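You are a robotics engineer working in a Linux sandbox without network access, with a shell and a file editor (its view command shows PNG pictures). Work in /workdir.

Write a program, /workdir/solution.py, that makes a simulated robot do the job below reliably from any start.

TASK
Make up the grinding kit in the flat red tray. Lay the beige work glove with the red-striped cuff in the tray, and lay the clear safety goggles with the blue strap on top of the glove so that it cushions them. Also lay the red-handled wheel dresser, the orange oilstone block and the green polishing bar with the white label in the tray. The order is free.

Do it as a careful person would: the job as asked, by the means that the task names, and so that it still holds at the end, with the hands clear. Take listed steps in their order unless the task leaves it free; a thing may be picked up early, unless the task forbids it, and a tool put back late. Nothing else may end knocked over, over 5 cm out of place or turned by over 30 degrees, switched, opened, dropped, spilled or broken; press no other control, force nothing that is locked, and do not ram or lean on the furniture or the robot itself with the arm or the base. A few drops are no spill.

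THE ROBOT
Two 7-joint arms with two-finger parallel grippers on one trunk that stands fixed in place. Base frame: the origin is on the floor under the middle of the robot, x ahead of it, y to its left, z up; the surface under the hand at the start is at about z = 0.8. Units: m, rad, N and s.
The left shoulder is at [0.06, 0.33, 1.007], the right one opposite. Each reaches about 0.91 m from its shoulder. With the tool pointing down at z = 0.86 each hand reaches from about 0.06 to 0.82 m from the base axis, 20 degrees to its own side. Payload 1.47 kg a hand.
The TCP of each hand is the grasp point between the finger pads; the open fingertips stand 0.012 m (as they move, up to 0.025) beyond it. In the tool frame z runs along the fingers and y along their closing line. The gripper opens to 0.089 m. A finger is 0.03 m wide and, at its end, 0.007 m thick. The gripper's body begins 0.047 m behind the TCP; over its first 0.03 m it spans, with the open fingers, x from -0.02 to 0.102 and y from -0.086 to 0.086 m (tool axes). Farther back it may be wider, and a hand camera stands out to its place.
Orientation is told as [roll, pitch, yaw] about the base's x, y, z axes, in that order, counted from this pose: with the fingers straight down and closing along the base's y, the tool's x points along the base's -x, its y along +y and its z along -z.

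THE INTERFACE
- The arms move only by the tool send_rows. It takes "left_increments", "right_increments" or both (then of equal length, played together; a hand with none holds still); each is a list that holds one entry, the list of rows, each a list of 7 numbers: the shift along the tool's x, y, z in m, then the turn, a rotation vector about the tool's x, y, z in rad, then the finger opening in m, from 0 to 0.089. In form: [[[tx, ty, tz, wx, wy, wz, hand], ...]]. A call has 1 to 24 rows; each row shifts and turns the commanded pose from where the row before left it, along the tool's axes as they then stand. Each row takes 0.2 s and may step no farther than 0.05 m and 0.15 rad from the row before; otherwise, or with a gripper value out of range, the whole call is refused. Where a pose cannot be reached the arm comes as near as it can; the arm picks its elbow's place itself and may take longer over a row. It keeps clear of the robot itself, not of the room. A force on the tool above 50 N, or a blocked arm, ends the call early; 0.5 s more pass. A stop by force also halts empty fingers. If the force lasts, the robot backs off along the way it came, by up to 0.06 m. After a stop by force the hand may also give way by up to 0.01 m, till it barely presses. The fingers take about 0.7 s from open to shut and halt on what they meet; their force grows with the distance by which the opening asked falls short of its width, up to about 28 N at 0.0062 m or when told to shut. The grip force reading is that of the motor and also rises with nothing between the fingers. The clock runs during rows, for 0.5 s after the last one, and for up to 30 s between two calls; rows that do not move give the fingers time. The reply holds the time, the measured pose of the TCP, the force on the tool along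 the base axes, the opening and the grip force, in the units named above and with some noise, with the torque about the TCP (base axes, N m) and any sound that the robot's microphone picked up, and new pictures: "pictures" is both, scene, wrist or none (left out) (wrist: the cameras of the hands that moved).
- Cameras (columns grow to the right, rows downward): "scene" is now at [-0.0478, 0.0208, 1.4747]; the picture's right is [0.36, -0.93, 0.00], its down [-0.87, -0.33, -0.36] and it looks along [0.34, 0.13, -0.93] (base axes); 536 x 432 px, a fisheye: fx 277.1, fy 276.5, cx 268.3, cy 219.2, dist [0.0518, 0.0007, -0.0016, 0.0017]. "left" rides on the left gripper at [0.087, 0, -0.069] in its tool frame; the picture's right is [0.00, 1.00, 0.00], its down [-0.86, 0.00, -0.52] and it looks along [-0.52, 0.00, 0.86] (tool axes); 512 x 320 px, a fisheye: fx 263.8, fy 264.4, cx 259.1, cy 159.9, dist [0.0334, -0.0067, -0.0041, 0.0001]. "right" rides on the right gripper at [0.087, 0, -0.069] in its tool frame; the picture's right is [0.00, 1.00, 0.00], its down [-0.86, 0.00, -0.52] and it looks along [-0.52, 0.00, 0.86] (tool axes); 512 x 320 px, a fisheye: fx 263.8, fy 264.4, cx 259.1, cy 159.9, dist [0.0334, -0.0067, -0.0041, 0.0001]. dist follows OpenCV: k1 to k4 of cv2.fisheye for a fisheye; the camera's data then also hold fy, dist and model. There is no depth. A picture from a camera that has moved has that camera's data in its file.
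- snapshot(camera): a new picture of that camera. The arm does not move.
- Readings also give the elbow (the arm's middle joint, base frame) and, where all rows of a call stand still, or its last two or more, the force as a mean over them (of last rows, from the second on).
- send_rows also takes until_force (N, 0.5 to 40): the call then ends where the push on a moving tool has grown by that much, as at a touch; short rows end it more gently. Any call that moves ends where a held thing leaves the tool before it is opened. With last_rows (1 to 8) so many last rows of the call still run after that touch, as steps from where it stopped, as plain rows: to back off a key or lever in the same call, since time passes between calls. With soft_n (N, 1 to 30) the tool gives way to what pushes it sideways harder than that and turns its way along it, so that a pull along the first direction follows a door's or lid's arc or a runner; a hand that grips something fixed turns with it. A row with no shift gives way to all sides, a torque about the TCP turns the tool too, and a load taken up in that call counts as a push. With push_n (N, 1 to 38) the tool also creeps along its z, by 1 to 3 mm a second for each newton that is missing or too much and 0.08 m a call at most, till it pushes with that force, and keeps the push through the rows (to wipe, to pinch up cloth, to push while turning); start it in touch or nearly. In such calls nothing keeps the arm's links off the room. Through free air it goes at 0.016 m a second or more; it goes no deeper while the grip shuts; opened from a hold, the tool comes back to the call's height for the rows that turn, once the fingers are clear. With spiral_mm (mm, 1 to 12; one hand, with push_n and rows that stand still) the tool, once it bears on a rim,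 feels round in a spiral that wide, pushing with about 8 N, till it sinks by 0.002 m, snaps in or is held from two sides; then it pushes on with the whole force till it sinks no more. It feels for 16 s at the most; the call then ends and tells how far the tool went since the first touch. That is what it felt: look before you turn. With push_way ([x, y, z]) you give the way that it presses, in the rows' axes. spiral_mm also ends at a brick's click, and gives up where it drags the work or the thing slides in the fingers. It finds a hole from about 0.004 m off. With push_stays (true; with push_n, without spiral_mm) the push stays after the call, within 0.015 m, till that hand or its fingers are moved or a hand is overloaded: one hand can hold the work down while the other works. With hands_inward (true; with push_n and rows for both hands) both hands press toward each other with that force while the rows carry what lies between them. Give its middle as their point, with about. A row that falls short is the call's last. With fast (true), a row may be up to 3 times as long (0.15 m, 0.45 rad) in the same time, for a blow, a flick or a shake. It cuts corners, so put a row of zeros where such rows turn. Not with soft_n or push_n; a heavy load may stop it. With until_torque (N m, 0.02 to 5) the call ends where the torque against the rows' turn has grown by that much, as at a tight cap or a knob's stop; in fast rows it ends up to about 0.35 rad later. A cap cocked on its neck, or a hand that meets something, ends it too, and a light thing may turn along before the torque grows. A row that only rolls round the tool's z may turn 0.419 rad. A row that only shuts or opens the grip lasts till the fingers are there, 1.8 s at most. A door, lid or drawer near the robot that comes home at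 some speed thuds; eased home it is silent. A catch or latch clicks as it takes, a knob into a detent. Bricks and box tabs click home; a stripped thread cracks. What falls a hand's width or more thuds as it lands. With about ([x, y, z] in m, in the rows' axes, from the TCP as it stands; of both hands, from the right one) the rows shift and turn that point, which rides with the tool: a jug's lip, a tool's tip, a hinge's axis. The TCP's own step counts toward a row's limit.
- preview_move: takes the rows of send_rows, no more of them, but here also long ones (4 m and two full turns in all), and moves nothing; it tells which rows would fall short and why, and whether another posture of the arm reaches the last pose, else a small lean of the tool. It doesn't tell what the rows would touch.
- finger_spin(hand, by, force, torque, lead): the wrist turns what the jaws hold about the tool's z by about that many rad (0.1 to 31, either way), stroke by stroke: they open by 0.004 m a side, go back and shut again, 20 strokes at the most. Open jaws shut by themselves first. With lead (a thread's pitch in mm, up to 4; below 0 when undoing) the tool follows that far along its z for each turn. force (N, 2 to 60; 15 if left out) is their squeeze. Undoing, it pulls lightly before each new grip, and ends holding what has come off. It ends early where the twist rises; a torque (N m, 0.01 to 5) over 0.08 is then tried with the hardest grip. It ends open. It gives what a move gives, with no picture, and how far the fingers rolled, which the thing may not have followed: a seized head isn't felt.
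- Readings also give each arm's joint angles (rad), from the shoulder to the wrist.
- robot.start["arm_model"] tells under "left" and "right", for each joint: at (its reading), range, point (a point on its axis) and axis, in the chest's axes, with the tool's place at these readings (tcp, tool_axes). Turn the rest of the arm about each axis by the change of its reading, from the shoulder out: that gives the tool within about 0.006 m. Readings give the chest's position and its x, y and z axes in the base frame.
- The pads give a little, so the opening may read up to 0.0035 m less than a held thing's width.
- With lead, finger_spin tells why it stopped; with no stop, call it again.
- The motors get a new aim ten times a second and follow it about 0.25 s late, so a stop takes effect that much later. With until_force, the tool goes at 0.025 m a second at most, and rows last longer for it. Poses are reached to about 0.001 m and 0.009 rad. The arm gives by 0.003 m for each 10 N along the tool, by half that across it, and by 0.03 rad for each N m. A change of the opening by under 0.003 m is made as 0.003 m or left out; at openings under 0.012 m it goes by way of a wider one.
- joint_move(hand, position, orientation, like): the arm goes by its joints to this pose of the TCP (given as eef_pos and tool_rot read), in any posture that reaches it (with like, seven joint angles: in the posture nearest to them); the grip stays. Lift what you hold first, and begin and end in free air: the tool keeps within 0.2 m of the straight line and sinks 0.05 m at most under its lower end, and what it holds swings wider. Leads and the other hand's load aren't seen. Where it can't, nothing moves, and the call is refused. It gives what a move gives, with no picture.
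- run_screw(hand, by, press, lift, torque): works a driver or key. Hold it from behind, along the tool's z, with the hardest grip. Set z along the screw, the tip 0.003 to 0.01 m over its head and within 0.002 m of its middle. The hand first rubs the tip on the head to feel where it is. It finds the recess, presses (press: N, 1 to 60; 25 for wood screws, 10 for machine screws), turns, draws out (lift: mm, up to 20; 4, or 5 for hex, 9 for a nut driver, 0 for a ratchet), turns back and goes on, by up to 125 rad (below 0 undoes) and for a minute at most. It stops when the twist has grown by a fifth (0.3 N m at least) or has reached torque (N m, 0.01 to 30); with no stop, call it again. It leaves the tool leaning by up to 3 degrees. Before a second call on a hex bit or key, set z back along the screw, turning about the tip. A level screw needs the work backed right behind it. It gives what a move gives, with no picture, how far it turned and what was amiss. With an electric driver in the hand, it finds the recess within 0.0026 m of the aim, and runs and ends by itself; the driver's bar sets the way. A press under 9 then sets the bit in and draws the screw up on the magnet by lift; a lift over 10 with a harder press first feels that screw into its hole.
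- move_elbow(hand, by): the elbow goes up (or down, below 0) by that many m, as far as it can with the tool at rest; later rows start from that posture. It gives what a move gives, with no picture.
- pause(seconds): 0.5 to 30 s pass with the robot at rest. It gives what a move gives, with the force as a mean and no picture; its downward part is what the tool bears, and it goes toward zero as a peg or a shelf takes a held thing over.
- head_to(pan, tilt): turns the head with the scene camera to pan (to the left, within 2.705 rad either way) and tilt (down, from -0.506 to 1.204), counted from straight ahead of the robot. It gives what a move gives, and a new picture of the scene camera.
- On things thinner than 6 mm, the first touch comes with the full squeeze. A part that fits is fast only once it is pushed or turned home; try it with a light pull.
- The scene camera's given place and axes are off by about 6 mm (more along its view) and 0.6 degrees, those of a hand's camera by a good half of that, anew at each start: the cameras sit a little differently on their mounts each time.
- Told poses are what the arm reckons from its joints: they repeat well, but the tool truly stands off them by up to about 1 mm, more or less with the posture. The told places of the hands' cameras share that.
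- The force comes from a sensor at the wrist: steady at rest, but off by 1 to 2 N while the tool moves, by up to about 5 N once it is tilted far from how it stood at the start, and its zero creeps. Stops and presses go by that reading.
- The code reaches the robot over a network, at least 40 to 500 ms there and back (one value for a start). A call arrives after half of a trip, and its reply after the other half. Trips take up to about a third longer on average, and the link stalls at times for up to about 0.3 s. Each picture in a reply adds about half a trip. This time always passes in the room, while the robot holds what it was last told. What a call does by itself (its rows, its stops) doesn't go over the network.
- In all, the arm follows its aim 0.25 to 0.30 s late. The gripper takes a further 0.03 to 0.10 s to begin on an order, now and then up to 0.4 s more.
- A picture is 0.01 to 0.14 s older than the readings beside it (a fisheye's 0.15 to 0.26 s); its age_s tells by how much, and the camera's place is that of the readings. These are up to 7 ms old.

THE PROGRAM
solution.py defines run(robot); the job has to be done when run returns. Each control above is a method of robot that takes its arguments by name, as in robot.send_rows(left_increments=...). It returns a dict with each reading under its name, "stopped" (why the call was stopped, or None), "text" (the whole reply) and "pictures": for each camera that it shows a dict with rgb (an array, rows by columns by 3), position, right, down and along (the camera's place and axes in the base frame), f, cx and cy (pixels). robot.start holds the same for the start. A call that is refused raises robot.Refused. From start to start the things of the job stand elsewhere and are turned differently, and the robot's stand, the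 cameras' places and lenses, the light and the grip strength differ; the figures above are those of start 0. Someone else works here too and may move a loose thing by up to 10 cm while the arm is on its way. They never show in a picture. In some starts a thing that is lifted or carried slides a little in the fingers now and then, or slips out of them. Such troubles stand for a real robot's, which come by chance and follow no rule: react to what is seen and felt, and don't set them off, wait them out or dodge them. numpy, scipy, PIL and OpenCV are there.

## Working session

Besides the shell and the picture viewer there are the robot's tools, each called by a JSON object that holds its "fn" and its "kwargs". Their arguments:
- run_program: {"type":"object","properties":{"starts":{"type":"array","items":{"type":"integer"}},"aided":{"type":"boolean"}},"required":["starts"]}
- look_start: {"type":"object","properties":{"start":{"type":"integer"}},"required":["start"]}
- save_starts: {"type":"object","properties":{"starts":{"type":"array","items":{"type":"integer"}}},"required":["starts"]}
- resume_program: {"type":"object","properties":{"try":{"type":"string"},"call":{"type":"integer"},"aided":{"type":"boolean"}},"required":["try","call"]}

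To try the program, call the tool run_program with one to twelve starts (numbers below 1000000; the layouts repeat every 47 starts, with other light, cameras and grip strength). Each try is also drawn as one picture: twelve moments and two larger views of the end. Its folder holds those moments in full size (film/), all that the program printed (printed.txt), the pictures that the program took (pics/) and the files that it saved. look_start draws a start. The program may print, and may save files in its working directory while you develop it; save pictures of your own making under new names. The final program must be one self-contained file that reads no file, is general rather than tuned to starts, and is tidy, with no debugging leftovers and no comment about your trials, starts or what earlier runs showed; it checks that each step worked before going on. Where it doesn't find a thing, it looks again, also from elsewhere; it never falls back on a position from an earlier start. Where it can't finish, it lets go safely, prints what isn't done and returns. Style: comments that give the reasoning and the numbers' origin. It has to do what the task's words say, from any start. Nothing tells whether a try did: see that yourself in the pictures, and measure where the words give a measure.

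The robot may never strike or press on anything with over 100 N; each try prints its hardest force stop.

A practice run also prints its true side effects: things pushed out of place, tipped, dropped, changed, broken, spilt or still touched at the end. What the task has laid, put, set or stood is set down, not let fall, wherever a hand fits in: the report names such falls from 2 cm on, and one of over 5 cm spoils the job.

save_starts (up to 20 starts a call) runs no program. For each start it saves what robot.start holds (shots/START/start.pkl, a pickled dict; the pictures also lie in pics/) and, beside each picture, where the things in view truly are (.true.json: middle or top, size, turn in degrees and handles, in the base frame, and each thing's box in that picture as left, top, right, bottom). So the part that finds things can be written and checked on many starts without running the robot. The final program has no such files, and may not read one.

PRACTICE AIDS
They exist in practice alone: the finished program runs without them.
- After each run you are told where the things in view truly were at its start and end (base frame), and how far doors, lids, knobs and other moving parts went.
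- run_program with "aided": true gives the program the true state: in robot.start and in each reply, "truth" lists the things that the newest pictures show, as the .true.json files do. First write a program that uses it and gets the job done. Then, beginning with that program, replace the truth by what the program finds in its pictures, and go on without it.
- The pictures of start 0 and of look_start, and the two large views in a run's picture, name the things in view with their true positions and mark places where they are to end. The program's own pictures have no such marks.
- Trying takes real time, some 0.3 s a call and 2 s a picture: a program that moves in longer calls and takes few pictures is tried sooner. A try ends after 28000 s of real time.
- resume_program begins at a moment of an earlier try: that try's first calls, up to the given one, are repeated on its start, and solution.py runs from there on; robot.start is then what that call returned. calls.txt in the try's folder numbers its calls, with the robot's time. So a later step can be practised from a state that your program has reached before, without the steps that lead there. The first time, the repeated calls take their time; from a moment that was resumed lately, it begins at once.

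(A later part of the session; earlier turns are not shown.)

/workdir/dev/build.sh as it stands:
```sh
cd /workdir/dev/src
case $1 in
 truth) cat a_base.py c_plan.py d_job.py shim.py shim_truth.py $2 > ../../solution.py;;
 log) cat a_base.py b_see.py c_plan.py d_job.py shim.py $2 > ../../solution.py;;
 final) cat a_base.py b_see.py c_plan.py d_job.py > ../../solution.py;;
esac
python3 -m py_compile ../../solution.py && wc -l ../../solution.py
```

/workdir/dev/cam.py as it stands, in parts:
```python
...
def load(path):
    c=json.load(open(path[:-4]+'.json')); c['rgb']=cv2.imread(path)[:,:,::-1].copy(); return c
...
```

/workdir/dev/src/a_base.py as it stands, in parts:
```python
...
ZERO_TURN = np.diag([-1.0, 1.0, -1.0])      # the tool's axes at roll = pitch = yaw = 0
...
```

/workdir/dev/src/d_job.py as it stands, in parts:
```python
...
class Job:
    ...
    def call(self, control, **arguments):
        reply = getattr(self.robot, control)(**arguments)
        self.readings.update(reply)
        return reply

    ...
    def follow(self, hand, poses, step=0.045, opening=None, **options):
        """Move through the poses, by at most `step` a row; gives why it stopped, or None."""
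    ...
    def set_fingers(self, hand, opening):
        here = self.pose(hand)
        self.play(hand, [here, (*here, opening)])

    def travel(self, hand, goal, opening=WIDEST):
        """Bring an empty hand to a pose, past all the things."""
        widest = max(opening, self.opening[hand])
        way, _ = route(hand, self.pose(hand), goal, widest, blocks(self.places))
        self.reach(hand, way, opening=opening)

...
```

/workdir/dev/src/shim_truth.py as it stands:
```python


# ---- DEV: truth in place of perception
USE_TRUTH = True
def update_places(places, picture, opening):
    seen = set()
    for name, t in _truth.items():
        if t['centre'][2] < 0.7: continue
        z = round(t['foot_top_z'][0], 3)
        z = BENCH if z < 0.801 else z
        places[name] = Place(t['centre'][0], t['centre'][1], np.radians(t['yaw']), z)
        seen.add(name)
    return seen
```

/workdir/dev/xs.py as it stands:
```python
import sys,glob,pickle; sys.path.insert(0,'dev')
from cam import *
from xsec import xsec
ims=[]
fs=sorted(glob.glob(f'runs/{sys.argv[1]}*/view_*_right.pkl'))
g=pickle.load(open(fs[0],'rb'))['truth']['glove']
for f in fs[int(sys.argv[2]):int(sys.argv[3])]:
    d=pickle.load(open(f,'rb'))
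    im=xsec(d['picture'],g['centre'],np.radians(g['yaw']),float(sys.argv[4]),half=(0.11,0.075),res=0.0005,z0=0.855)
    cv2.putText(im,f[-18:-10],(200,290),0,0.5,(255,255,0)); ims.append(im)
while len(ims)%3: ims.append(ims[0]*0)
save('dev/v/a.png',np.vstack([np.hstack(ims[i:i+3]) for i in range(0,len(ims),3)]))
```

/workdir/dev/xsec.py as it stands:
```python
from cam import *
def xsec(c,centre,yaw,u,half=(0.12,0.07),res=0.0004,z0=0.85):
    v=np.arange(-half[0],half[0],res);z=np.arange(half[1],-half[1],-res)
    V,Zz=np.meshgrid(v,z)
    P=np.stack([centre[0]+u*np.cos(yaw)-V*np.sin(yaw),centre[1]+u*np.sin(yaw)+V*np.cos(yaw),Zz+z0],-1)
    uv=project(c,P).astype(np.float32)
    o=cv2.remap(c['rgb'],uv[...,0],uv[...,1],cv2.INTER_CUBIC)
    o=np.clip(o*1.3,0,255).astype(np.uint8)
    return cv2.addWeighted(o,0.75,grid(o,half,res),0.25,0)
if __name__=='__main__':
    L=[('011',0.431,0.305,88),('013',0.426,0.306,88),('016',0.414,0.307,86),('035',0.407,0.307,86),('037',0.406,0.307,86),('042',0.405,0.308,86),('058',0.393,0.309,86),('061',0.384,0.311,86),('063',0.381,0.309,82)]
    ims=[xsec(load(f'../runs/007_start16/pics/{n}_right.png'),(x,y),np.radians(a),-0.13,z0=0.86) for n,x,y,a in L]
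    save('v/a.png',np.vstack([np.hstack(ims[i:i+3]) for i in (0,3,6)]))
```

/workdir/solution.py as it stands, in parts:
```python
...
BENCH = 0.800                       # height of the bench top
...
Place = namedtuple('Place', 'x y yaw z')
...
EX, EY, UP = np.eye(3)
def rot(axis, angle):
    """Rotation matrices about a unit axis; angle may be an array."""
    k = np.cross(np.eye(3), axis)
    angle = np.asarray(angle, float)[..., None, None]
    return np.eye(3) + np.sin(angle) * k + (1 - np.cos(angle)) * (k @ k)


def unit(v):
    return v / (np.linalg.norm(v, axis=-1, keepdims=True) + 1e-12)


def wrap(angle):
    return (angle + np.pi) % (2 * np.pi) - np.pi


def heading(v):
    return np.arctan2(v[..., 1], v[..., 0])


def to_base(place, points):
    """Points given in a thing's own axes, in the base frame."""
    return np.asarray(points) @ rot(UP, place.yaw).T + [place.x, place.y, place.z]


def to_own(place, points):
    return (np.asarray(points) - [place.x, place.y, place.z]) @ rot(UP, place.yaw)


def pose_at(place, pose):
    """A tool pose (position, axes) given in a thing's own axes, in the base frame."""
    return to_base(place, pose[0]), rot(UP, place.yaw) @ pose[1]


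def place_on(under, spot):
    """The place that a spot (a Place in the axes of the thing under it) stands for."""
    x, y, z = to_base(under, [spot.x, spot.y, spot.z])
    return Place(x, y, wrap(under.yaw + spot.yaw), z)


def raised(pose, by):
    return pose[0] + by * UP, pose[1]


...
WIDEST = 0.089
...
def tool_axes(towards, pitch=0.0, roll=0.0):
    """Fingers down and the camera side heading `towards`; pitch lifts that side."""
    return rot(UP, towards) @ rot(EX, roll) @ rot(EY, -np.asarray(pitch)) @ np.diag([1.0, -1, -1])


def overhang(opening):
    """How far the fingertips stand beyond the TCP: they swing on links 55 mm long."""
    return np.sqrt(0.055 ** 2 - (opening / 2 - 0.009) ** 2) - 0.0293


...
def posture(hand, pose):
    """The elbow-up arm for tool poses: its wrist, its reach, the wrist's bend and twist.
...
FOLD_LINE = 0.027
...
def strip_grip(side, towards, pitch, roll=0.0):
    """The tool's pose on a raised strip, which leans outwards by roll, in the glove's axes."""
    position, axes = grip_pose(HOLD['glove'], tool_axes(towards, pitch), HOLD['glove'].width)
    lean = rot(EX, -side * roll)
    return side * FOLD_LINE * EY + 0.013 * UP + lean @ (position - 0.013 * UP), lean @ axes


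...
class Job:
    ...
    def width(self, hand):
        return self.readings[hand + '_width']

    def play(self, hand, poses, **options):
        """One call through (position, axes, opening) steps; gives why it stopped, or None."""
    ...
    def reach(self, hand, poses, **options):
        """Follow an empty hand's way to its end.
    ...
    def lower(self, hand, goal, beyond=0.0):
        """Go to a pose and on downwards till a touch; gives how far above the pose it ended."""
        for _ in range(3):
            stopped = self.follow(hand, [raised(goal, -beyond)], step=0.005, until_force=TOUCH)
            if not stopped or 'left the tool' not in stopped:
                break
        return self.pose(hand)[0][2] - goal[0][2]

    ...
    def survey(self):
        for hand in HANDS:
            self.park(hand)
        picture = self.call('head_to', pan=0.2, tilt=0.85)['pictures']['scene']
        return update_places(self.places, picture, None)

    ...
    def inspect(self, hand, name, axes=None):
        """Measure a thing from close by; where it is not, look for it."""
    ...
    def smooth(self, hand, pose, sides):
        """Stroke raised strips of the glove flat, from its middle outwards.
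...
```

View /workdir/dev/v/a.png

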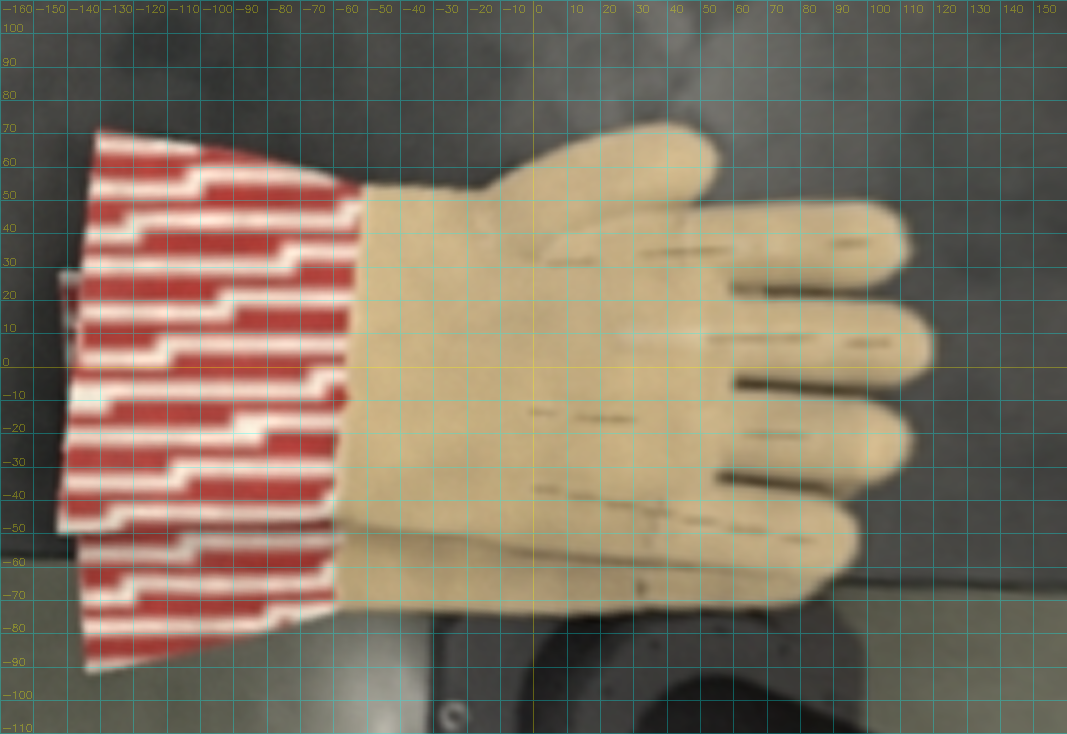

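```bash
cd /workdir; cat > dev/x7.py <<'E'


def gt(job):
    t=[t for t in job.readings['truth'] if t['name']=='work gloves'][0]
    return Place(*t['centre'][:2],np.radians(t['yaw']),BENCH),t
def fold3(side,towards,uA,edge,slant,end,pre=0.004,rate=0.004,h=0.003):
    """uA, edge: where the middle of the outer fingertip meets the edge"""
    out=side*EY; normal=np.cos(slant)*out+np.sin(slant)*EX
    def pose(tip,heel):
        # heel: back corner of the inner fingertip as it lies flat
        d=tip-heel; flat=unit(d*[1,1,0]); a=np.arctan2(d[2],d@flat)
        if a>0: inner=heel+0.007*unit(d)
        else: inner=heel+0.007*flat
        w=np.linalg.norm(tip-inner); y=(tip-inner)/w
        x=unit(np.cross(UP,y)); x*=np.sign(x[0]*np.cos(towards))
        z=np.cross(x,y); z*=-np.sign(z[2])
        return (tip+inner)/2-overhang(w)*z,np.stack([x,np.cross(z,x),z],1),w
    tip0=uA*EX+edge*out+h*UP
    heel=tip0-(np.sqrt(WIDEST**2-(0.0255-h)**2)+0.007)*normal+(0.0255-h)*UP
    first=pose(tip0,heel)
    r=np.hypot(edge-FOLD_LINE,0.013-h); e0=np.arctan2(h-0.013,edge-FOLD_LINE)
    es=np.linspace(e0,end,200)
    table=[pose(uA*EX+(FOLD_LINE+r*np.cos(e))*out+(0.013+r*np.sin(e))*UP-(pre+rate*(e-e0))*normal,heel) for e in es]
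    ws=np.array([p[2] for p in table])
    grid=np.arange(ws[0],ws[-1]-0.0015,-0.00305)
    idx=[int(np.argmin(abs(ws-w))) for w in grid]
    rows=[table[0]]
    for i,j,w in zip(idx,idx[1:],grid[1:]):
        n=int((es[j]-es[i])/0.2)+1
        for k in range(1,n+1):
            p=table[i+(j-i)*k//n]; rows.append((p[0],p[1],w))
    return first,rows,normal
def _run(robot):
    job=Job(robot); job.survey(); h='left'
    job.inspect(h,'glove')
    for side,uA,edge,slant,end,push in TRIALS:
        g,_=gt(job); job.places['glove']=g
        towards=0 if abs(posture(h,pose_at(g,(np.zeros(3),tool_axes(0))))[3])<np.pi/2 else np.pi
        first,rows,normal=fold3(side,towards,uA,edge,slant,end)
        def rep(tag):
            p,t=gt(job); o=to_own(g,to_base(p,[uA,0,0])); R=job.pose(h)[1]
            return '%s in %.0f z %.0f %.0f F %s T %.2f|'%(tag,-side*o[1]*1000,*((np.array(t['foot_top_z'])-0.8)*1000),np.round(job.readings[h+'_force']).astype(int).tolist(),np.array(job.readings[h+'_wrist_torque'])@rot(UP,g.yaw)@EX*side)
        s=pose_at(g,(first[0]+0.010*normal,first[1])); n=rot(UP,g.yaw)@normal
        job.reach(h,[raised(s,0.04)],opening=WIDEST)
        dz=job.lower(h,s,beyond=0.008)
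        s2=s[0]-0.015*n,s[1]
        job.reach(h,[raised(s,dz+0.003),raised(s2,dz+0.003),raised(s2,dz+0.003)],step=0.004); L=['dz %.1f'%(dz*1000),rep('side')]
        job.play(h,[first]*5+[rows[0]]*2,push_n=push); L.append(rep('sq'))
        st=job.play(h,rows,push_n=push); L.append(rep('roll')+('STOP'+st[15:18]+st[-70:-55] if st else '')+' w %.0f a %.2f'%(job.width(h)*1000,np.arcsin(job.pose(h)[1][2,1])))
        job.reach(h,[raised(job.pose(h),0.02)],step=0.005); L.append(rep('off'))
        pick=strip_grip(side,towards,0); at=pose_at(g,(pick[0]-0.012*side*EY,pick[1]))
        job.reach(h,[raised(job.pose(h),0.02),raised(at,0.05)],opening=WIDEST); L.append(rep('up')[:16])
        if gt(job)[1]['foot_top_z'][1]>0.83:
            job.places['glove']=place_on(g,Place(0,-side*0.012,0,0)); job.smooth(h,pick,[side]); L.append(rep('flat')[:18])
        print('>',side,uA,edge,slant,end,push,'n%d'%len(rows),' '.join(L),'dyaw %.0f'%np.degrees(wrap(gt(job)[0].yaw-g.yaw)))
_run0=_run
TRIALS=[(1,0.095,0.064,0.38,1.2,8),(1,0.095,0.064,0.38,1.35,8),(-1,0.07,0.066,0.1,1.2,8),(1,0.095,0.064,0.0,1.2,8),(-1,0.07,0.066,0.1,1.35,8),(1,0.095,0.064,0.38,1.2,6)]
E
bash dev/build.sh truth ../x7.py; python3 - <<'E'
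import sys; sys.path.insert(0,'/workdir')
from solution import *
first,rows,n=fold3(1,0,0.095,0.064,0.38,1.2)
print(first[0],first[2])
for p in rows: print(p[0],round(p[2]*1000,1),np.round(np.arcsin(p[1][2,1]),2),np.round(heading(p[1][:,0]),2))
E
```

```text
1090 ../../solution.py
[0.08  0.027 0.027] 0.08900000000007274
[0.08  0.026 0.028] 85.1 0.27 -0.38
[0.079 0.025 0.032] 82.1 0.19 -0.38
[0.079 0.024 0.037] 82.1 0.1 -0.38
[0.078 0.022 0.039] 79.0 0.05 -0.38
[0.078 0.021 0.042] 79.0 0.0 -0.38
[0.077 0.018 0.046] 76.0 -0.07 -0.4
[0.077 0.015 0.05 ] 72.9 -0.14 -0.41
[0.076 0.012 0.052] 69.9 -0.19 -0.43
[0.075 0.008 0.055] 66.8 -0.25 -0.45
[0.075 0.005 0.057] 63.8 -0.3 -0.48
[0.074 0.002 0.058] 60.7 -0.34 -0.51
```

{"fn": "run_program", "kwargs": {"starts": [10], "aided": true}}

```text
start 10: the program crashed; ended at 127 s after 53 calls; force stops 0; side effects: none; picture: runs/019_start10/film.png
truly, at the start (base frame, m): work gloves middle [0.539, 0.402, 0.813], turned 94.0 degrees; tray top [0.612, -0.069, 0.802], turned 176.0 degrees; safety goggles middle [0.818, 0.453, 0.837], turned -119.0 degrees; wheel dresser middle [0.604, -0.298, 0.812], turned 170.0 degrees; oilstone middle [0.81, -0.323, 0.81], turned 170.0 degrees; polishing bar middle [0.715, 0.236, 0.815], turned -110.0 degrees; red tray middle [0.612, -0.069, 0.812], turned 176.0 degrees
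truly, at the end (base frame, m): work gloves middle [0.552, 0.374, 0.813], turned 101.0 degrees; tray top [0.612, -0.069, 0.802], turned 176.0 degrees; safety goggles middle [0.818, 0.453, 0.837], turned -119.0 degrees; wheel dresser middle [0.604, -0.298, 0.812], turned 170.0 degrees; oilstone middle [0.81, -0.323, 0.81], turned 170.0 degrees; polishing bar middle [0.715, 0.236, 0.815], turned -110.0 degrees; spindle oil aerosol can middle [0.685, 0.77, 0.92], turned 60.0 degrees
> 1 0.095 0.064 0.38 1.2 8 n11 dz -0.5 side in 0 z 0 26 F [0, 0, -1] T -0.06| sq in 5 z 0 26 F [-4, 0, 7] T -0.19| roll in 15 z -5 64 F [0, 1, 10] T 0.08| w 62 a -0.33 off in 10 z -5 83 F [0, 0, 1] T 0.01| up in 10 z 0 26  dyaw 0
> 1 0.095 0.064 0.38 1.35 8 n13 dz -0.3 side in 0 z 0 26 F [0, 0, -1] T -0.04| sq in 5 z 0 26 F [-3, 0, 6] T -0.32| roll in 15 z -5 61 F [0, 0, 2] T 0.10|STOP12 e held thing le w 54 a -0.41 off in 14 z 0 26 F [0, 0, 0] T 0.03| up in 14 z 0 26  dyaw -2
> -1 0.07 0.066 0.1 1.2 8 n12 dz -0.4 side in 8 z 0 26 F [0, 0, 0] T -0.01| sq in 10 z 0 26 F [4, 1, 7] T -0.15| roll in 19 z 0 59 F [1, -1, 0] T 0.03|STOP11 e held thing le w 57 a 0.42 off in 21 z 0 26 F [0, 0, -1] T 0.04| up in 21 z 0 26  dyaw 7
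> 1 0.095 0.064 0.0 1.2 8 n12 dz -0.5 side in 7 z 0 26 F [0, 0, 0] T -0.06| sq in 11 z -1 35 F [-1, 0, 2] T -0.09| roll in 36 z -6 88 F [2, 2, 10] T -0.38| w 59 a 0.34 off in 36 z -2 96 F [0, 0, 0] T -0.00| up in 36 z -2 96 flat in 26 z 0 26  dyaw -6
> -1 0.07 0.066 0.1 1.35 8 n14 dz -0.6 side in 8 z 0 26 F [0, 0, 0] T -0.00| sq in 9 z 0 26 F [3, 1, 6] T -0.13| roll in 23 z 0 26 F [1, -1, 0] T 0.05|STOP13 e held thing le w 51 a 0.50 off in 23 z 0 26 F [0, 0, -1] T 0.03| up in 23 z 0 26  dyaw 8
Traceback (most recent call last):
  File "solution.py", line 1016, in run
    with contextlib.redirect_stdout(buf): _run0(robot)
                                          ~~~~~^^^^^^^
  File "solution.py", line 1083, in _run
    job.reach(h,[raised(job.pose(h),0.02)],step=0.005); L.append(rep('off'))
    ~~~~~~~~~^^^^^^^^^^^^^^^^^^^^^^^^^^^^^^^^^^^^^^^^^
  File "solution.py", line 648, in reach
    raise Setback(f'the {hand} hand did not get where it was sent ({stopped})')
<run_path>.Setback: the left hand did not get where it was sent (None)
```

```bash
cd /workdir; ls runs/019*/film; sed -n 1,80p runs/019*/log.txt | sed -E 's/ q \[[^]]*\]//; s/ +/ /g' | cut -c1-120 | sed -n 36,70p
```

```text
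00_0s.png
01_9s.png
02_23s.png
03_28s.png
04_42s.png
05_54s.png
06_71s.png
07_84s.png
08_99s.png
09_106s.png
10_119s.png
11_127s.png
 33 82.5 l reach<_run<run n5 p [0.5467, 0.4848, 0.8582] r [0.36, -0.0, 1.73] F [-0.1, 0.5, 0.2] w 0.0572 STOP stopped in
 34 84.1 l reach<_run<run n4 p [0.5496, 0.4851, 0.8733] r [0.34, -0.0, 1.73] F [0.0, 0.5, 0.2] w 0.0572 
 35 85.9 l reach<_run<run n4 p [0.532, 0.3861, 0.9056] r [-0.0, 0.0, 1.72] F [-0.2, 0.1, -0.2] w 0.0889 
 36 87.7 l reach<smooth<_run n2 p [0.5724, 0.3917, 0.8981] r [0.0, -0.01, 1.73] F [0.0, -0.3, 0.0] w 0.0520 
 37 88.9 l lower<smooth<_run n9 u3.0 p [0.5725, 0.3919, 0.8978] r [0.0, -0.01, 1.73] F [0.2, -0.4, 0.2] w 0.0520 STOP st
 38 90.4 l smooth<_run<run n16 u6.0 p [0.5682, 0.3905, 0.8969] r [0.0, -0.0, 1.73] F [-0.8, -0.2, 2.7] w 0.0520 STOP sto
 39 92.0 l reach<rise<smooth n3 p [0.5689, 0.3913, 0.9362] r [-0.0, -0.0, 1.73] F [0.1, -0.3, 0.8] w 0.0000 STOP stopped
 40 93.1 l reach<rise<smooth n1 p [0.5687, 0.3902, 0.9364] r [0.0, -0.0, 1.73] F [0.1, 0.0, -0.1] w 0.0000 
> 1 0.095 0.064 0.0 1.2 8 n12 dz -0.5 side in 7 z 0 26 F [0, 0, 0] T -0.06| sq in 11 z -1 35 F [-1, 0, 2] T -0.09| roll 
 41 98.7 l reach<_run<run n24 p [0.5978, 0.454, 0.8675] r [-0.26, -0.0, -1.42] F [0.0, 0.4, 0.1] w 0.0889 
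 42 101.6 l lower<_run<run n10 u3.0 p [0.5974, 0.4542, 0.8259] r [-0.26, -0.0, -1.42] F [-0.3, 0.1, 1.2] w 0.0889 STOP s
 43 103.7 l reach<_run<run n6 p [0.5823, 0.4518, 0.8292] r [-0.26, 0.01, -1.42] F [0.4, 0.1, 0.3] w 0.0889 
 44 105.7 l _run<run<<module> n6 p8 p [0.5815, 0.452, 0.8265] r [-0.26, 0.0, -1.42] F [2.9, 1.0, 5.8] w 0.0871 
 45 109.5 l _run<run<<module> n13 p8 p [0.5535, 0.4494, 0.8588] r [0.5, 0.0, -1.36] F [0.7, -1.0, 0.1] w 0.0512 STOP sto
 46 111.3 l reach<_run<run n5 p [0.5539, 0.4505, 0.8781] r [0.5, 0.0, -1.36] F [0.0, -0.4, -0.7] w 0.0512 
 47 113.9 l reach<_run<run n5 p [0.5786, 0.3856, 0.9053] r [0.0, 0.0, -1.52] F [0.1, -0.2, -0.1] w 0.0889 
> -1 0.07 0.066 0.1 1.35 8 n14 dz -0.6 side in 8 z 0 26 F [0, 0, 0] T -0.00| sq in 9 z 0 26 F [3, 1, 6] T -0.13| roll in
 48 119.3 l reach<_run<run n22 p [0.5076, 0.4447, 0.8701] r [-0.23, 0.0, 1.12] F [-0.3, -0.1, -0.7] w 0.0889 
 TEXT left hand out of reach, approached as far as the arm can: row 21 (row 21: joint 7 at its end (1 is at the shoulder
 49 120.4 l lower<_run<run n11 u3.0 p [0.5074, 0.4449, 0.8688] r [-0.23, 0.0, 1.12] F [-0.3, -0.2, -0.4] w 0.0889 
 TEXT left hand out of reach, approached as far as the arm can: row 1 (row 1: joint 7 at its end (1 is at the shoulder);
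 50 121.6 l reach<_run<run n8 p [0.5078, 0.4438, 0.8674] r [-0.23, 0.0, 1.12] F [-0.3, -0.1, -0.5] w 0.0889 
 TEXT left hand out of reach, approached as far as the arm can: row 1 (row 1: joint 7 at its end (1 is at the shoulder);
 51 123.7 l _run<run<<module> n6 p6 p [0.512, 0.4419, 0.8539] r [-0.24, 0.0, 1.12] F [-0.3, -0.1, -0.5] w 0.0848 
 52 125.2 l _run<run<<module> n10 p6 p [0.5123, 0.4406, 0.8536] r [-0.23, 0.0, 1.12] F [-0.3, -0.3, -0.6] w 0.0819 
 TEXT left hand out of reach, approached as far as the arm can: row 1 (row 1: joint 7 at its end (1 is at the shoulder);
 53 126.6 l reach<_run<run n5 p [0.5122, 0.4394, 0.8569] r [-0.23, 0.0, 1.11] F [-0.2, -0.1, -0.7] w 0.0608 
 TEXT left hand out of reach, approached as far as the arm can: row 2 (row 2: joint 7 at its end (1 is at the shoulder);
```

View /workdir/runs/019_start10/film.png

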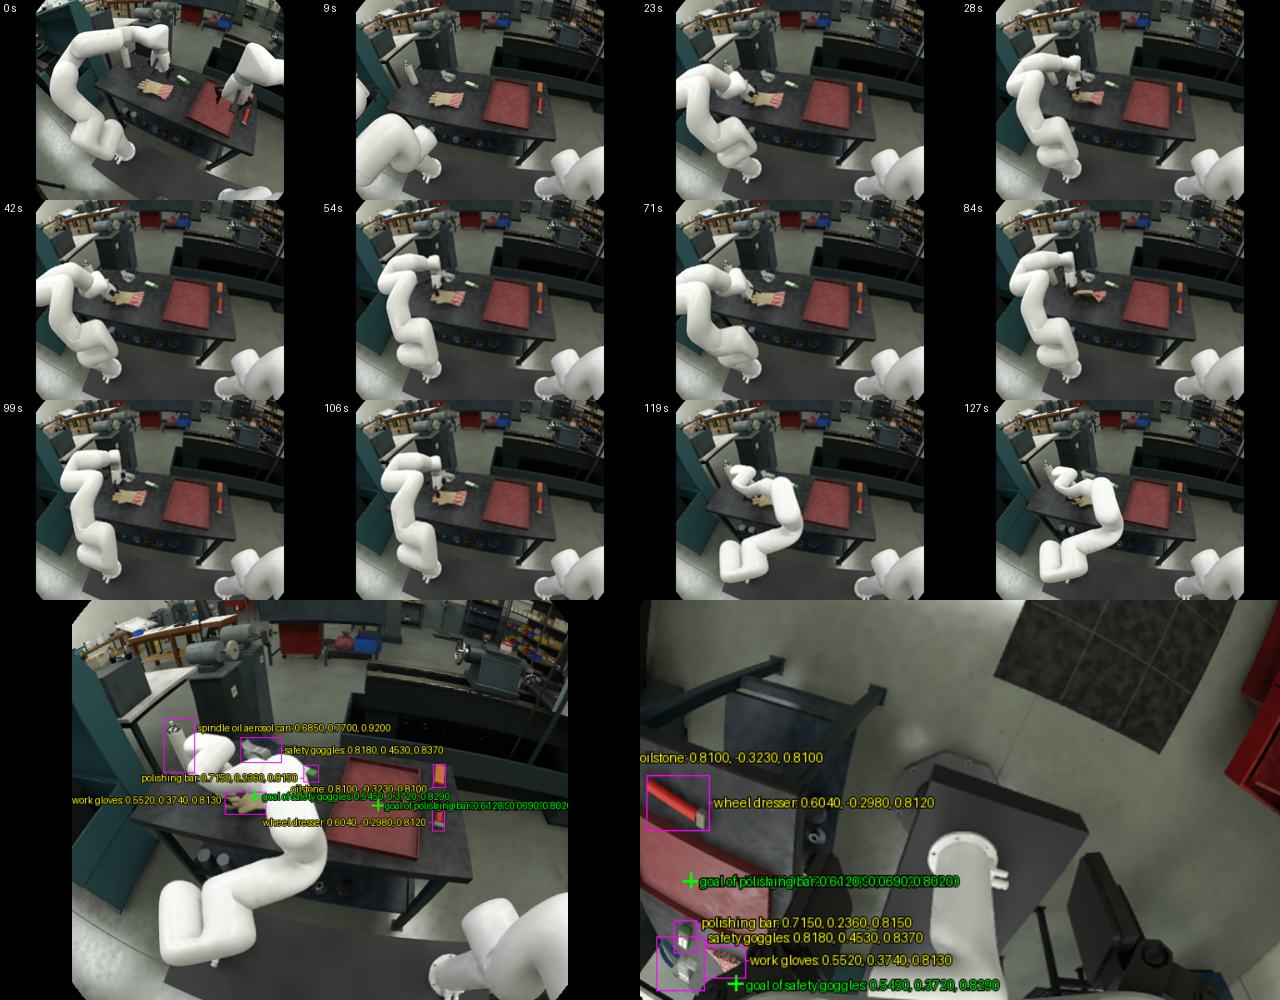

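```bash
cd /workdir; python3 - <<'E'
import cv2,numpy as np
ims=[cv2.imread('runs/019_start10/film/'+f) for f in ('01_9s.png','03_28s.png','07_84s.png')]
print(ims[0].shape)
s=ims[0].shape[1]/536
o=[cv2.resize(i[int(150*s):int(250*s),int(140*s):int(260*s)],(480,400),interpolation=cv2.INTER_CUBIC) for i in ims]
cv2.imwrite('dev/v/a.png',np.hstack(o))
E
sed -n 1,80p runs/019*/log.txt | sed -E 's/ q \[[^]]*\]//; s/ +/ /g' | cut -c1-120 | sed -n '7,14p;31,36p'
```

```text
(400, 640, 3)
 7 19.8 l lower<_run<run n10 u3.0 p [0.4966, 0.4834, 0.826] r [0.26, -0.0, -1.88] F [-0.8, -0.2, 0.8] w 0.0889 STOP stop
 8 22.6 l reach<_run<run n6 p [0.5105, 0.4795, 0.8288] r [0.25, 0.0, -1.89] F [-0.3, 0.0, -0.6] w 0.0889 
 9 25.2 l _run<run<<module> n6 p8 p [0.515, 0.4797, 0.8267] r [0.27, 0.0, -1.89] F [-3.6, 0.3, 6.9] w 0.0868 
 10 28.0 l _run<run<<module> n10 p8 p [0.5405, 0.4758, 0.8545] r [-0.33, 0.01, -2.01] F [-0.1, 1.2, 9.7] w 0.0619 
 11 29.2 l reach<_run<run n5 p [0.5384, 0.4731, 0.8583] r [-0.34, 0.0, -2.01] F [-0.2, 0.1, 0.6] w 0.0601 STOP stopped i
 12 30.8 l reach<_run<run n4 p [0.5403, 0.4763, 0.8749] r [-0.33, 0.01, -2.0] F [0.0, 0.5, 0.7] w 0.0601 
 13 32.8 l reach<_run<run n6 p [0.5237, 0.4006, 0.905] r [-0.0, 0.0, -1.5] F [0.0, 0.1, -0.2] w 0.0889 
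> 1 0.095 0.064 0.38 1.2 8 n11 dz -0.5 side in 0 z 0 26 F [0, 0, -1] T -0.06| sq in 5 z 0 26 F [-4, 0, 7] T -0.19| roll 
 28 70.9 l reach<_run<run n23 p [0.4992, 0.4765, 0.8657] r [-0.26, 0.0, 1.73] F [-0.3, -0.1, -0.4] w 0.0889 
 29 73.8 l lower<_run<run n10 u3.0 p [0.5, 0.4764, 0.826] r [-0.26, 0.0, 1.72] F [-0.1, -0.1, 0.1] w 0.0889 STOP stopped
 30 75.8 l reach<_run<run n6 p [0.5138, 0.4796, 0.829] r [-0.25, 0.0, 1.73] F [-0.2, -0.3, -0.5] w 0.0889 
 31 78.2 l _run<run<<module> n6 p8 p [0.5192, 0.4805, 0.8281] r [-0.28, -0.0, 1.73] F [-0.8, 0.0, 2.0] w 0.0840 STOP sto
 32 81.2 l _run<run<<module> n11 p8 p [0.5494, 0.4857, 0.8537] r [0.34, -0.0, 1.73] F [2.3, 2.3, 9.6] w 0.0588 
 33 82.5 l reach<_run<run n5 p [0.5467, 0.4848, 0.8582] r [0.36, -0.0, 1.73] F [-0.1, 0.5, 0.2] w 0.0572 STOP stopped in
```

View /workdir/dev/v/a.png

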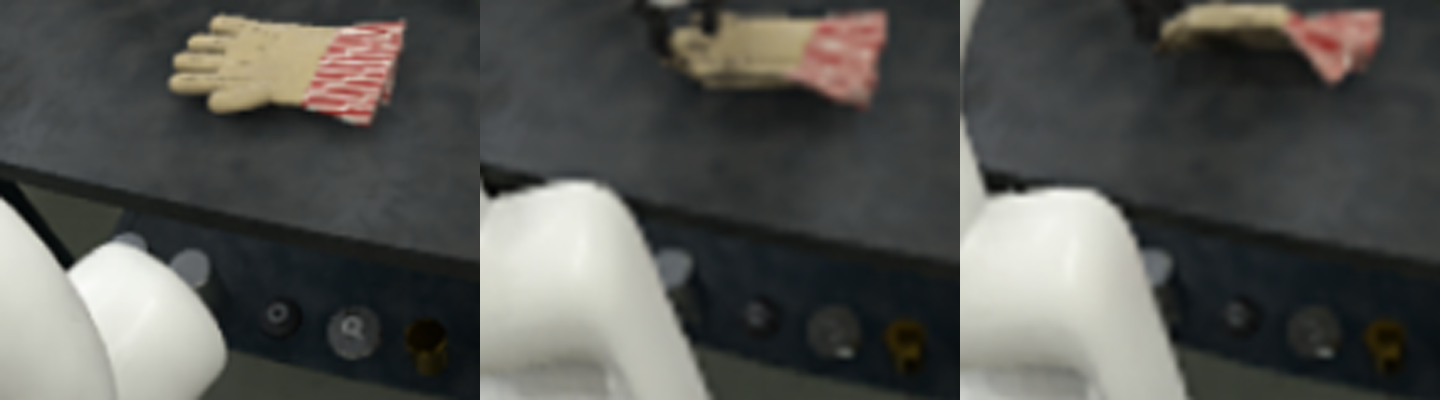

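```bash
cd /workdir; python3 - <<'E'
s=open('dev/x7.py').read()
s=s[:s.index('def _run')]+'''def _run(robot):
    job=Job(robot); job.survey(); h='left'
    job.inspect(h,'glove')
    g,_=gt(job); ax=rot(UP,g.yaw)@EX
    Rr=rot(np.cross(-UP,ax),0.85)@np.stack([-ax,np.cross(-UP,-ax),-UP],1)
    job.call('joint_move',hand='right',position=(np.array([g.x,g.y,0.89])-0.21*ax).tolist(),orientation=Rotation.from_matrix(Rr@ZERO_TURN).as_euler('xyz').tolist(),like=[1,0.5,0,1.6,0,1,2.5])
    job.call('snapshot',camera='right')
    for mode,side,uA,edge,slant,end,push in TRIALS:
        g,_=gt(job); job.places['glove']=g
        towards=0
        first,rows,normal=fold3(side,towards,uA,edge,slant,end)
        def rep(tag,pic=False):
            p,t=gt(job); o=to_own(g,to_base(p,[uA,0,0])); pos,R=job.pose(h); w=job.width(h)
            tips=[to_own(g,pos+R@[0,s*w/2,overhang(w)])[1:]*[side,1]*1000 for s in (-1,1)]
            print('>%s in %.0f z %.0f %.0f tilt %d F %s T %.2f w %.0f'%(tag,-side*o[1]*1000,*((np.array(t['foot_top_z'])-0.8)*1000),t['tilt'],np.round(job.readings[h+'_force']).astype(int).tolist(),np.array(job.readings[h+'_wrist_torque'])@rot(UP,g.yaw)@EX*side,w*1000),np.round(tips).astype(int).tolist(),_n[0]+1 if pic else '')
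            if pic: job.call('snapshot',camera='right')
        s=pose_at(g,(first[0]+0.010*normal,first[1])); n=rot(UP,g.yaw)@normal
        job.travel(h,raised(s,0.04))
        dz=job.lower(h,s,beyond=0.008)
        s2=s[0]-0.015*n,s[1]
        job.reach(h,[raised(s,dz+0.003),raised(s2,dz+0.003),raised(s2,dz+0.003)],step=0.004); rep('side '+mode)
        job.play(h,[first]*5+[rows[0]]*2,push_n=push); rep('sq',mode=='roll')
        if mode=='roll':
            for a,b in ((0,5),(4,8),(7,99)):
                st=job.play(h,rows[a:b],push_n=push); rep('roll '+(st or '')[:20],True)
        else:
            for w in (0.077,0.065,0.053):
                st=job.play(h,[(*first[:2],x) for x in np.linspace(w+0.012,w,5)],push_n=push); rep('close '+(st or '')[:20],True)
            job.set_fingers(h,0); rep('shut',True)
        job.reach(h,[raised(job.pose(h),0.02)],step=0.005); rep('off',True)
        pick=strip_grip(side,towards,0); at=pose_at(g,(pick[0]-0.012*side*EY,pick[1]))
        job.reach(h,[raised(job.pose(h),0.02),raised(at,0.07)],opening=WIDEST); rep('up')
        if gt(job)[1]['foot_top_z'][1]>0.83:
            job.places['glove']=place_on(g,Place(0,-side*0.012,0,0)); job.smooth(h,pick,[side]); rep('flat')
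_run0=_run
TRIALS=[('roll',1,0.095,0.064,0.38,1.2,8),('hump',1,0.105,0.060,0.38,1.2,6),('roll',1,0.095,0.064,0.0,1.2,8)]
'''
open('dev/x8.py','w').write(s)
E
bash dev/build.sh truth ../x8.py
```

```text
1101 ../../solution.py
```

{"fn": "run_program", "kwargs": {"starts": [10], "aided": true}}

```text
start 10: the program ran to its end; ended at 85 s after 50 calls; force stops 0; side effects: none; picture: runs/020_start10/film.png
truly, at the start (base frame, m): work gloves middle [0.539, 0.402, 0.813], turned 94.0 degrees; tray top [0.612, -0.069, 0.802], turned 176.0 degrees; safety goggles middle [0.818, 0.453, 0.837], turned -119.0 degrees; wheel dresser middle [0.604, -0.298, 0.812], turned 170.0 degrees; oilstone middle [0.81, -0.323, 0.81], turned 170.0 degrees; polishing bar middle [0.715, 0.236, 0.815], turned -110.0 degrees; red tray middle [0.612, -0.069, 0.812], turned 176.0 degrees
truly, at the end (base frame, m): work gloves middle [0.576, 0.388, 0.813], turned 91.0 degrees; tray top [0.612, -0.069, 0.802], turned 176.0 degrees; safety goggles middle [0.818, 0.453, 0.837], turned -119.0 degrees; wheel dresser middle [0.604, -0.298, 0.812], turned 170.0 degrees; polishing bar middle [0.715, 0.236, 0.815], turned -110.0 degrees; red tray middle [0.612, -0.069, 0.812], turned 176.0 degrees; spindle oil aerosol can middle [0.685, 0.77, 0.92], turned 60.0 degrees
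>side roll in 0 z 0 26 tilt 0 F [0, 0, 0] T -0.06 w 89 [[59, 5], [-21, 27]] 
>sq in 4 z 0 26 tilt 0 F [-4, 0, 7] T -0.01 w 87 [[54, 3], [-24, 25]] 12
>roll  in 7 z -2 57 tilt 0 F [-3, 0, 12] T -0.30 w 81 [[49, 24], [-27, 25]] 14
>roll  in 11 z -2 61 tilt 0 F [-2, 2, 10] T -0.05 w 71 [[38, 37], [-26, 24]] 16
>roll stopped in row 3 (le in 16 z -3 55 tilt 0 F [-1, 0, 2] T 0.06 w 60 [[25, 45], [-25, 25]] 18
>off in 17 z 0 26 tilt 0 F [0, 0, 0] T 0.02 w 60 [[24, 65], [-25, 45]] 20
>up in 17 z 0 26 tilt 0 F [0, 0, 0] T -0.04 w 89 [[61, 112], [-28, 112]] 
>side hump in -0 z 0 26 tilt 0 F [0, 0, 0] T -0.06 w 89 [[55, 6], [-24, 28]] 
>sq in 10 z -1 29 tilt 0 F [-1, 1, 2] T -0.08 w 79 [[45, 3], [-25, 25]] 
>close  in 11 z 0 27 tilt 0 F [-5, -1, 9] T -0.31 w 79 [[44, 2], [-27, 25]] 27
>close  in 15 z -1 35 tilt 0 F [-4, 2, 10] T -0.10 w 68 [[40, 6], [-21, 25]] 29
>close  in 19 z -3 43 tilt 0 F [-3, 2, 8] T -0.08 w 55 [[35, 9], [-14, 25]] 31
>shut in 28 z -3 49 tilt 0 F [-8, 2, 17] T -0.01 w 37 [[26, 15], [-7, 25]] 33
>off in 26 z -1 59 tilt 5 F [0, 0, -1] T -0.05 w 37 [[27, 24], [-6, 34]] 35
>up in 26 z 0 26 tilt 0 F [0, 0, 0] T 0.03 w 89 [[59, 112], [-29, 112]] 
>side roll in 3 z 0 26 tilt 0 F [-1, 0, 0] T 0.01 w 89 [[59, 6], [-27, 28]] 
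>sq in 5 z -3 35 tilt 9 F [-1, 0, 2] T -0.13 w 86 [[52, 1], [-30, 25]] 41
>roll  in 13 z -1 52 tilt 27 F [-4, 0, 12] T -0.55 w 82 [[46, 22], [-35, 25]] 43
>roll stopped in row 3 (le in 20 z -1 78 tilt 57 F [0, 0, 2] T -0.07 w 70 [[34, 35], [-36, 24]] 45
>roll  in 30 z -1 86 tilt 82 F [1, 0, 8] T -0.21 w 57 [[17, 40], [-37, 22]] 47
>off in 29 z 0 95 tilt 69 F [0, 0, 0] T 0.01 w 56 [[20, 55], [-33, 37]] 49
>up in -2 z 0 26 tilt 0 F [0, 0, 0] T 0.06 w 89 [[59, 113], [-30, 113]]
```

```bash
cd /workdir; python3 dev/xs.py 020 1 16 -0.13; python3 -c "
import cv2
i=cv2.imread('dev/v/a.png'); print(i.shape); cv2.imwrite('dev/v/a.png',cv2.resize(i,None,fx=0.85,fy=0.85,interpolation=cv2.INTER_AREA))"
```

```text
(1500, 1320, 3)
```

View /workdir/dev/v/a.png

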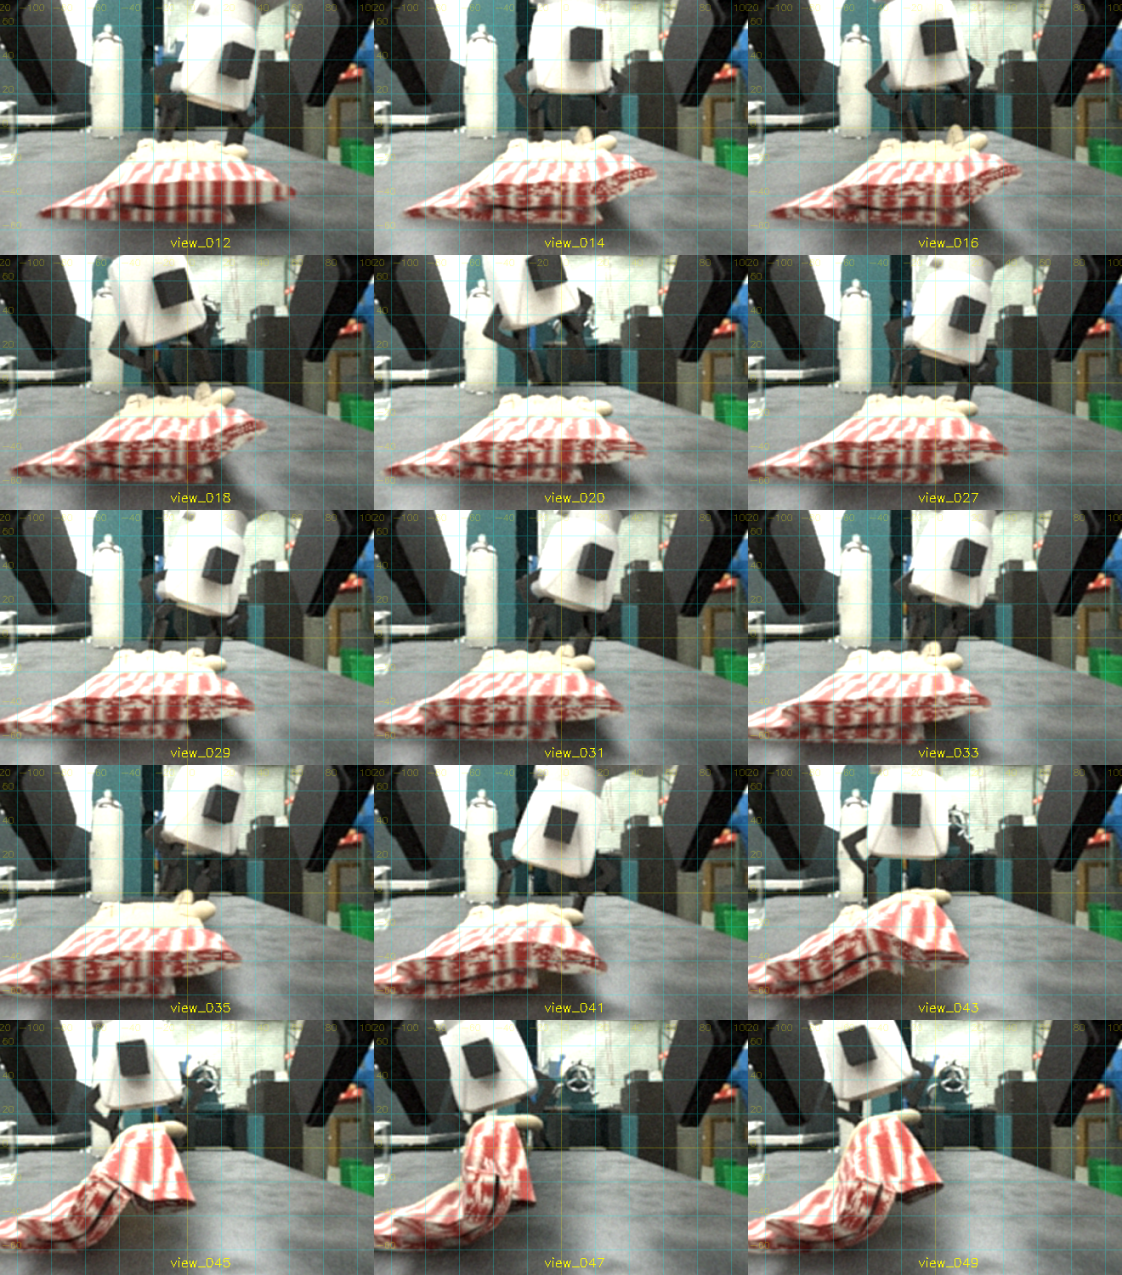

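```bash
cd /workdir; cat > dev/x9.py <<'E'


def gt(job):
    t=[t for t in job.readings['truth'] if t['name']=='work gloves'][0]
    return Place(*t['centre'][:2],np.radians(t['yaw']),BENCH),t
def tips_pose(tip,inner,towards):
    w=np.linalg.norm(tip-inner); y=(tip-inner)/w
    x=unit(np.cross(UP,y)); x*=np.sign(x[0]*np.cos(towards))
    z=np.cross(x,y); z*=-np.sign(z[2])
    return (tip+inner)/2-overhang(w)*z,np.stack([x,np.cross(z,x),z],1),w
def _run(robot):
    job=Job(robot); job.survey(); h='left'
    job.inspect(h,'glove')
    g,_=gt(job); ax=rot(UP,g.yaw)@EX
    Rr=rot(np.cross(-UP,ax),0.85)@np.stack([-ax,np.cross(-UP,-ax),-UP],1)
    job.call('joint_move',hand='right',position=(np.array([g.x,g.y,0.89])-0.23*ax).tolist(),orientation=Rotation.from_matrix(Rr@ZERO_TURN).as_euler('xyz').tolist(),like=[1,0.5,0,1.6,0,1,2.5])
    job.call('snapshot',camera='right')
    for uA,v0,rise,wend,push in TRIALS:
        g,t=gt(job); job.places['glove']=g; side=1
        if t['foot_top_z'][1]>0.832 or t['tilt']>10: print('> NOT FLAT',t); break
        towards=0
        def rep(tag,pic=False):
            p,t=gt(job); o=to_own(g,[p.x,p.y,BENCH]); pos,R=job.pose(h); w=job.width(h)
            tips=[to_own(g,pos+R@[0,s*w/2,overhang(w)])[1:]*[side,1]*1000 for s in (-1,1)]
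            print('>%s c %.0f %.0f yaw %.0f z %.0f %.0f tilt %d F %s w %.0f'%(tag,*(o[:2]*1000),np.degrees(wrap(p.yaw-g.yaw)),*((np.array(t['foot_top_z'])-0.8)*1000),t['tilt'],np.round(job.readings[h+'_force']).astype(int).tolist(),w*1000),np.round(tips).astype(int).tolist(),_n[0]+1 if pic else '')
            if pic: job.call('snapshot',camera='right')
        tip=np.array([uA,v0,0.003]); inner=np.array([uA,v0-np.sqrt(WIDEST**2-0.0225**2),0.0255])
        first=tips_pose(tip,inner,towards)
        s=pose_at(g,(first[0]+0.014*EY,first[1])); s2=pose_at(g,first)
        job.travel(h,raised(s,0.04))
        dz=job.lower(h,s,beyond=0.008)
        job.reach(h,[raised(s,dz+0.003),raised(s2,dz+0.003),raised(s2,dz+0.003)],step=0.004); rep('side %s'%((uA,v0,rise,wend,push),))
        rows=[first]*5
        ws=np.arange(WIDEST,wend,-0.004)[1:]
        for w in ws:
            z=0.003+rise*np.sqrt((WIDEST-w)/(WIDEST-ws[-1]))
            rows.append(tips_pose(np.array([uA,inner[1]+np.sqrt(w**2-(z-0.0255)**2),z]),inner,towards))
        st=job.play(h,rows,push_n=push); rep('closed '+(st or '')[:20],True)
        job.set_fingers(h,0); rep('shut',True)
        start=job.pose(h)
        st=job.follow(h,[raised(start,0.05)],step=0.008); rep('lift '+(st or '')[:20],True)
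        if gt(job)[1]['foot_top_z'][1]>0.86:
            st=job.follow(h,[raised(start,0.25)],step=0.02); rep('high '+(st or '')[:20])
            job.call('snapshot',camera='scene')
            job.follow(h,[raised(start,0.02)],step=0.02,until_force=6); rep('down')
        job.lower(h,start); job.set_fingers(h,WIDEST); rep('open')
        job.reach(h,[raised(job.pose(h),0.08)],step=0.015); rep('up')
_run0=_run
TRIALS=[(0.105,0.053,0.0,0.050,8),(0.105,0.053,0.018,0.050,8),(0.105,0.053,0.032,0.050,8)]
E
bash dev/build.sh truth ../x9.py
```

```text
1082 ../../solution.py
```

{"fn": "run_program", "kwargs": {"starts": [10], "aided": true}}

```text
start 10: the program ran to its end; ended at 52 s after 22 calls; force stops 0; side effects: none; picture: runs/021_start10/film.png
truly, at the start (base frame, m): work gloves middle [0.539, 0.402, 0.813], turned 94.0 degrees; tray top [0.612, -0.069, 0.802], turned 176.0 degrees; safety goggles middle [0.818, 0.453, 0.837], turned -119.0 degrees; wheel dresser middle [0.604, -0.298, 0.812], turned 170.0 degrees; oilstone middle [0.81, -0.323, 0.81], turned 170.0 degrees; polishing bar middle [0.715, 0.236, 0.815], turned -110.0 degrees; red tray middle [0.612, -0.069, 0.812], turned 176.0 degrees
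truly, at the end (base frame, m): work gloves middle [0.544, 0.393, 0.827], turned 88.0 degrees; tray top [0.612, -0.069, 0.802], turned 176.0 degrees; safety goggles middle [0.818, 0.453, 0.837], turned -119.0 degrees; wheel dresser middle [0.604, -0.298, 0.812], turned 170.0 degrees; polishing bar middle [0.715, 0.236, 0.815], turned -110.0 degrees; red tray middle [0.612, -0.069, 0.812], turned 176.0 degrees; spindle oil aerosol can middle [0.685, 0.77, 0.92], turned 60.0 degrees
>side (0.105, 0.053, 0.0, 0.05, 8) c -1 -2 yaw -2 z 0 26 tilt 0 F [0, 0, 0] w 89 [[53, 5], [-33, 27]] 
>closed  c -1 -14 yaw -2 z -12 65 tilt 44 F [-4, -1, 8] w 53 [[11, 2], [-37, 25]] 12
>shut c 0 -22 yaw -1 z -4 75 tilt 63 F [1, 0, 16] w 31 [[-6, 11], [-34, 25]] 14
>lift  c 0 -12 yaw 0 z -5 114 tilt 65 F [0, 0, -2] w 30 [[0, 50], [-27, 63]] 16
>high  c 2 -9 yaw -1 z 190 324 tilt 64 F [0, 0, -2] w 30 [[-6, 261], [-33, 275]] 
>down c -3 -8 yaw -1 z -7 116 tilt 64 F [0, 0, 0] w 30 [[-10, 46], [-37, 60]] 
>open c -10 -2 yaw -4 z -9 73 tilt 2 F [0, 0, -1] w 89 [[23, 44], [-56, 84]] 
>up c -9 -4 yaw -6 z -9 64 tilt 12 F [0, 0, -1] w 89 [[24, 124], [-56, 164]] 
> NOT FLAT {'name': 'work gloves', 'centre': [0.544, 0.393, 0.827], 'size': [0.27, 0.161, 0.026], 'yaw': 88.0, 'tilt': 12, 'foot_top_z': [0.791, 0.864]}
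```

```bash
cd /workdir; python3 - <<'E'
import glob,pickle,cv2,numpy as np
fs=sorted(glob.glob('runs/021*/view_*.pkl')); print([f[-18:] for f in fs])
ims=[]
for f in fs:
    d=pickle.load(open(f,'rb')); im=d['picture']['rgb'][:,:,::-1]
    if d['camera']=='right' : ims.append(cv2.resize(im[20:220,116:396],(560,400),interpolation=cv2.INTER_CUBIC))
    elif f==fs[-1]: ims.append(cv2.resize(im[40:240,40:320],(560,400),interpolation=cv2.INTER_CUBIC))
ims=ims[1:]
cv2.imwrite('dev/v/a.png',np.vstack([np.hstack(ims[:2]),np.hstack(ims[2:4])]))
E
```

```text
['view_003_scene.pkl', '/view_005_left.pkl', 'view_007_right.pkl', 'view_012_right.pkl', 'view_014_right.pkl', 'view_016_right.pkl', 'view_018_scene.pkl']
```

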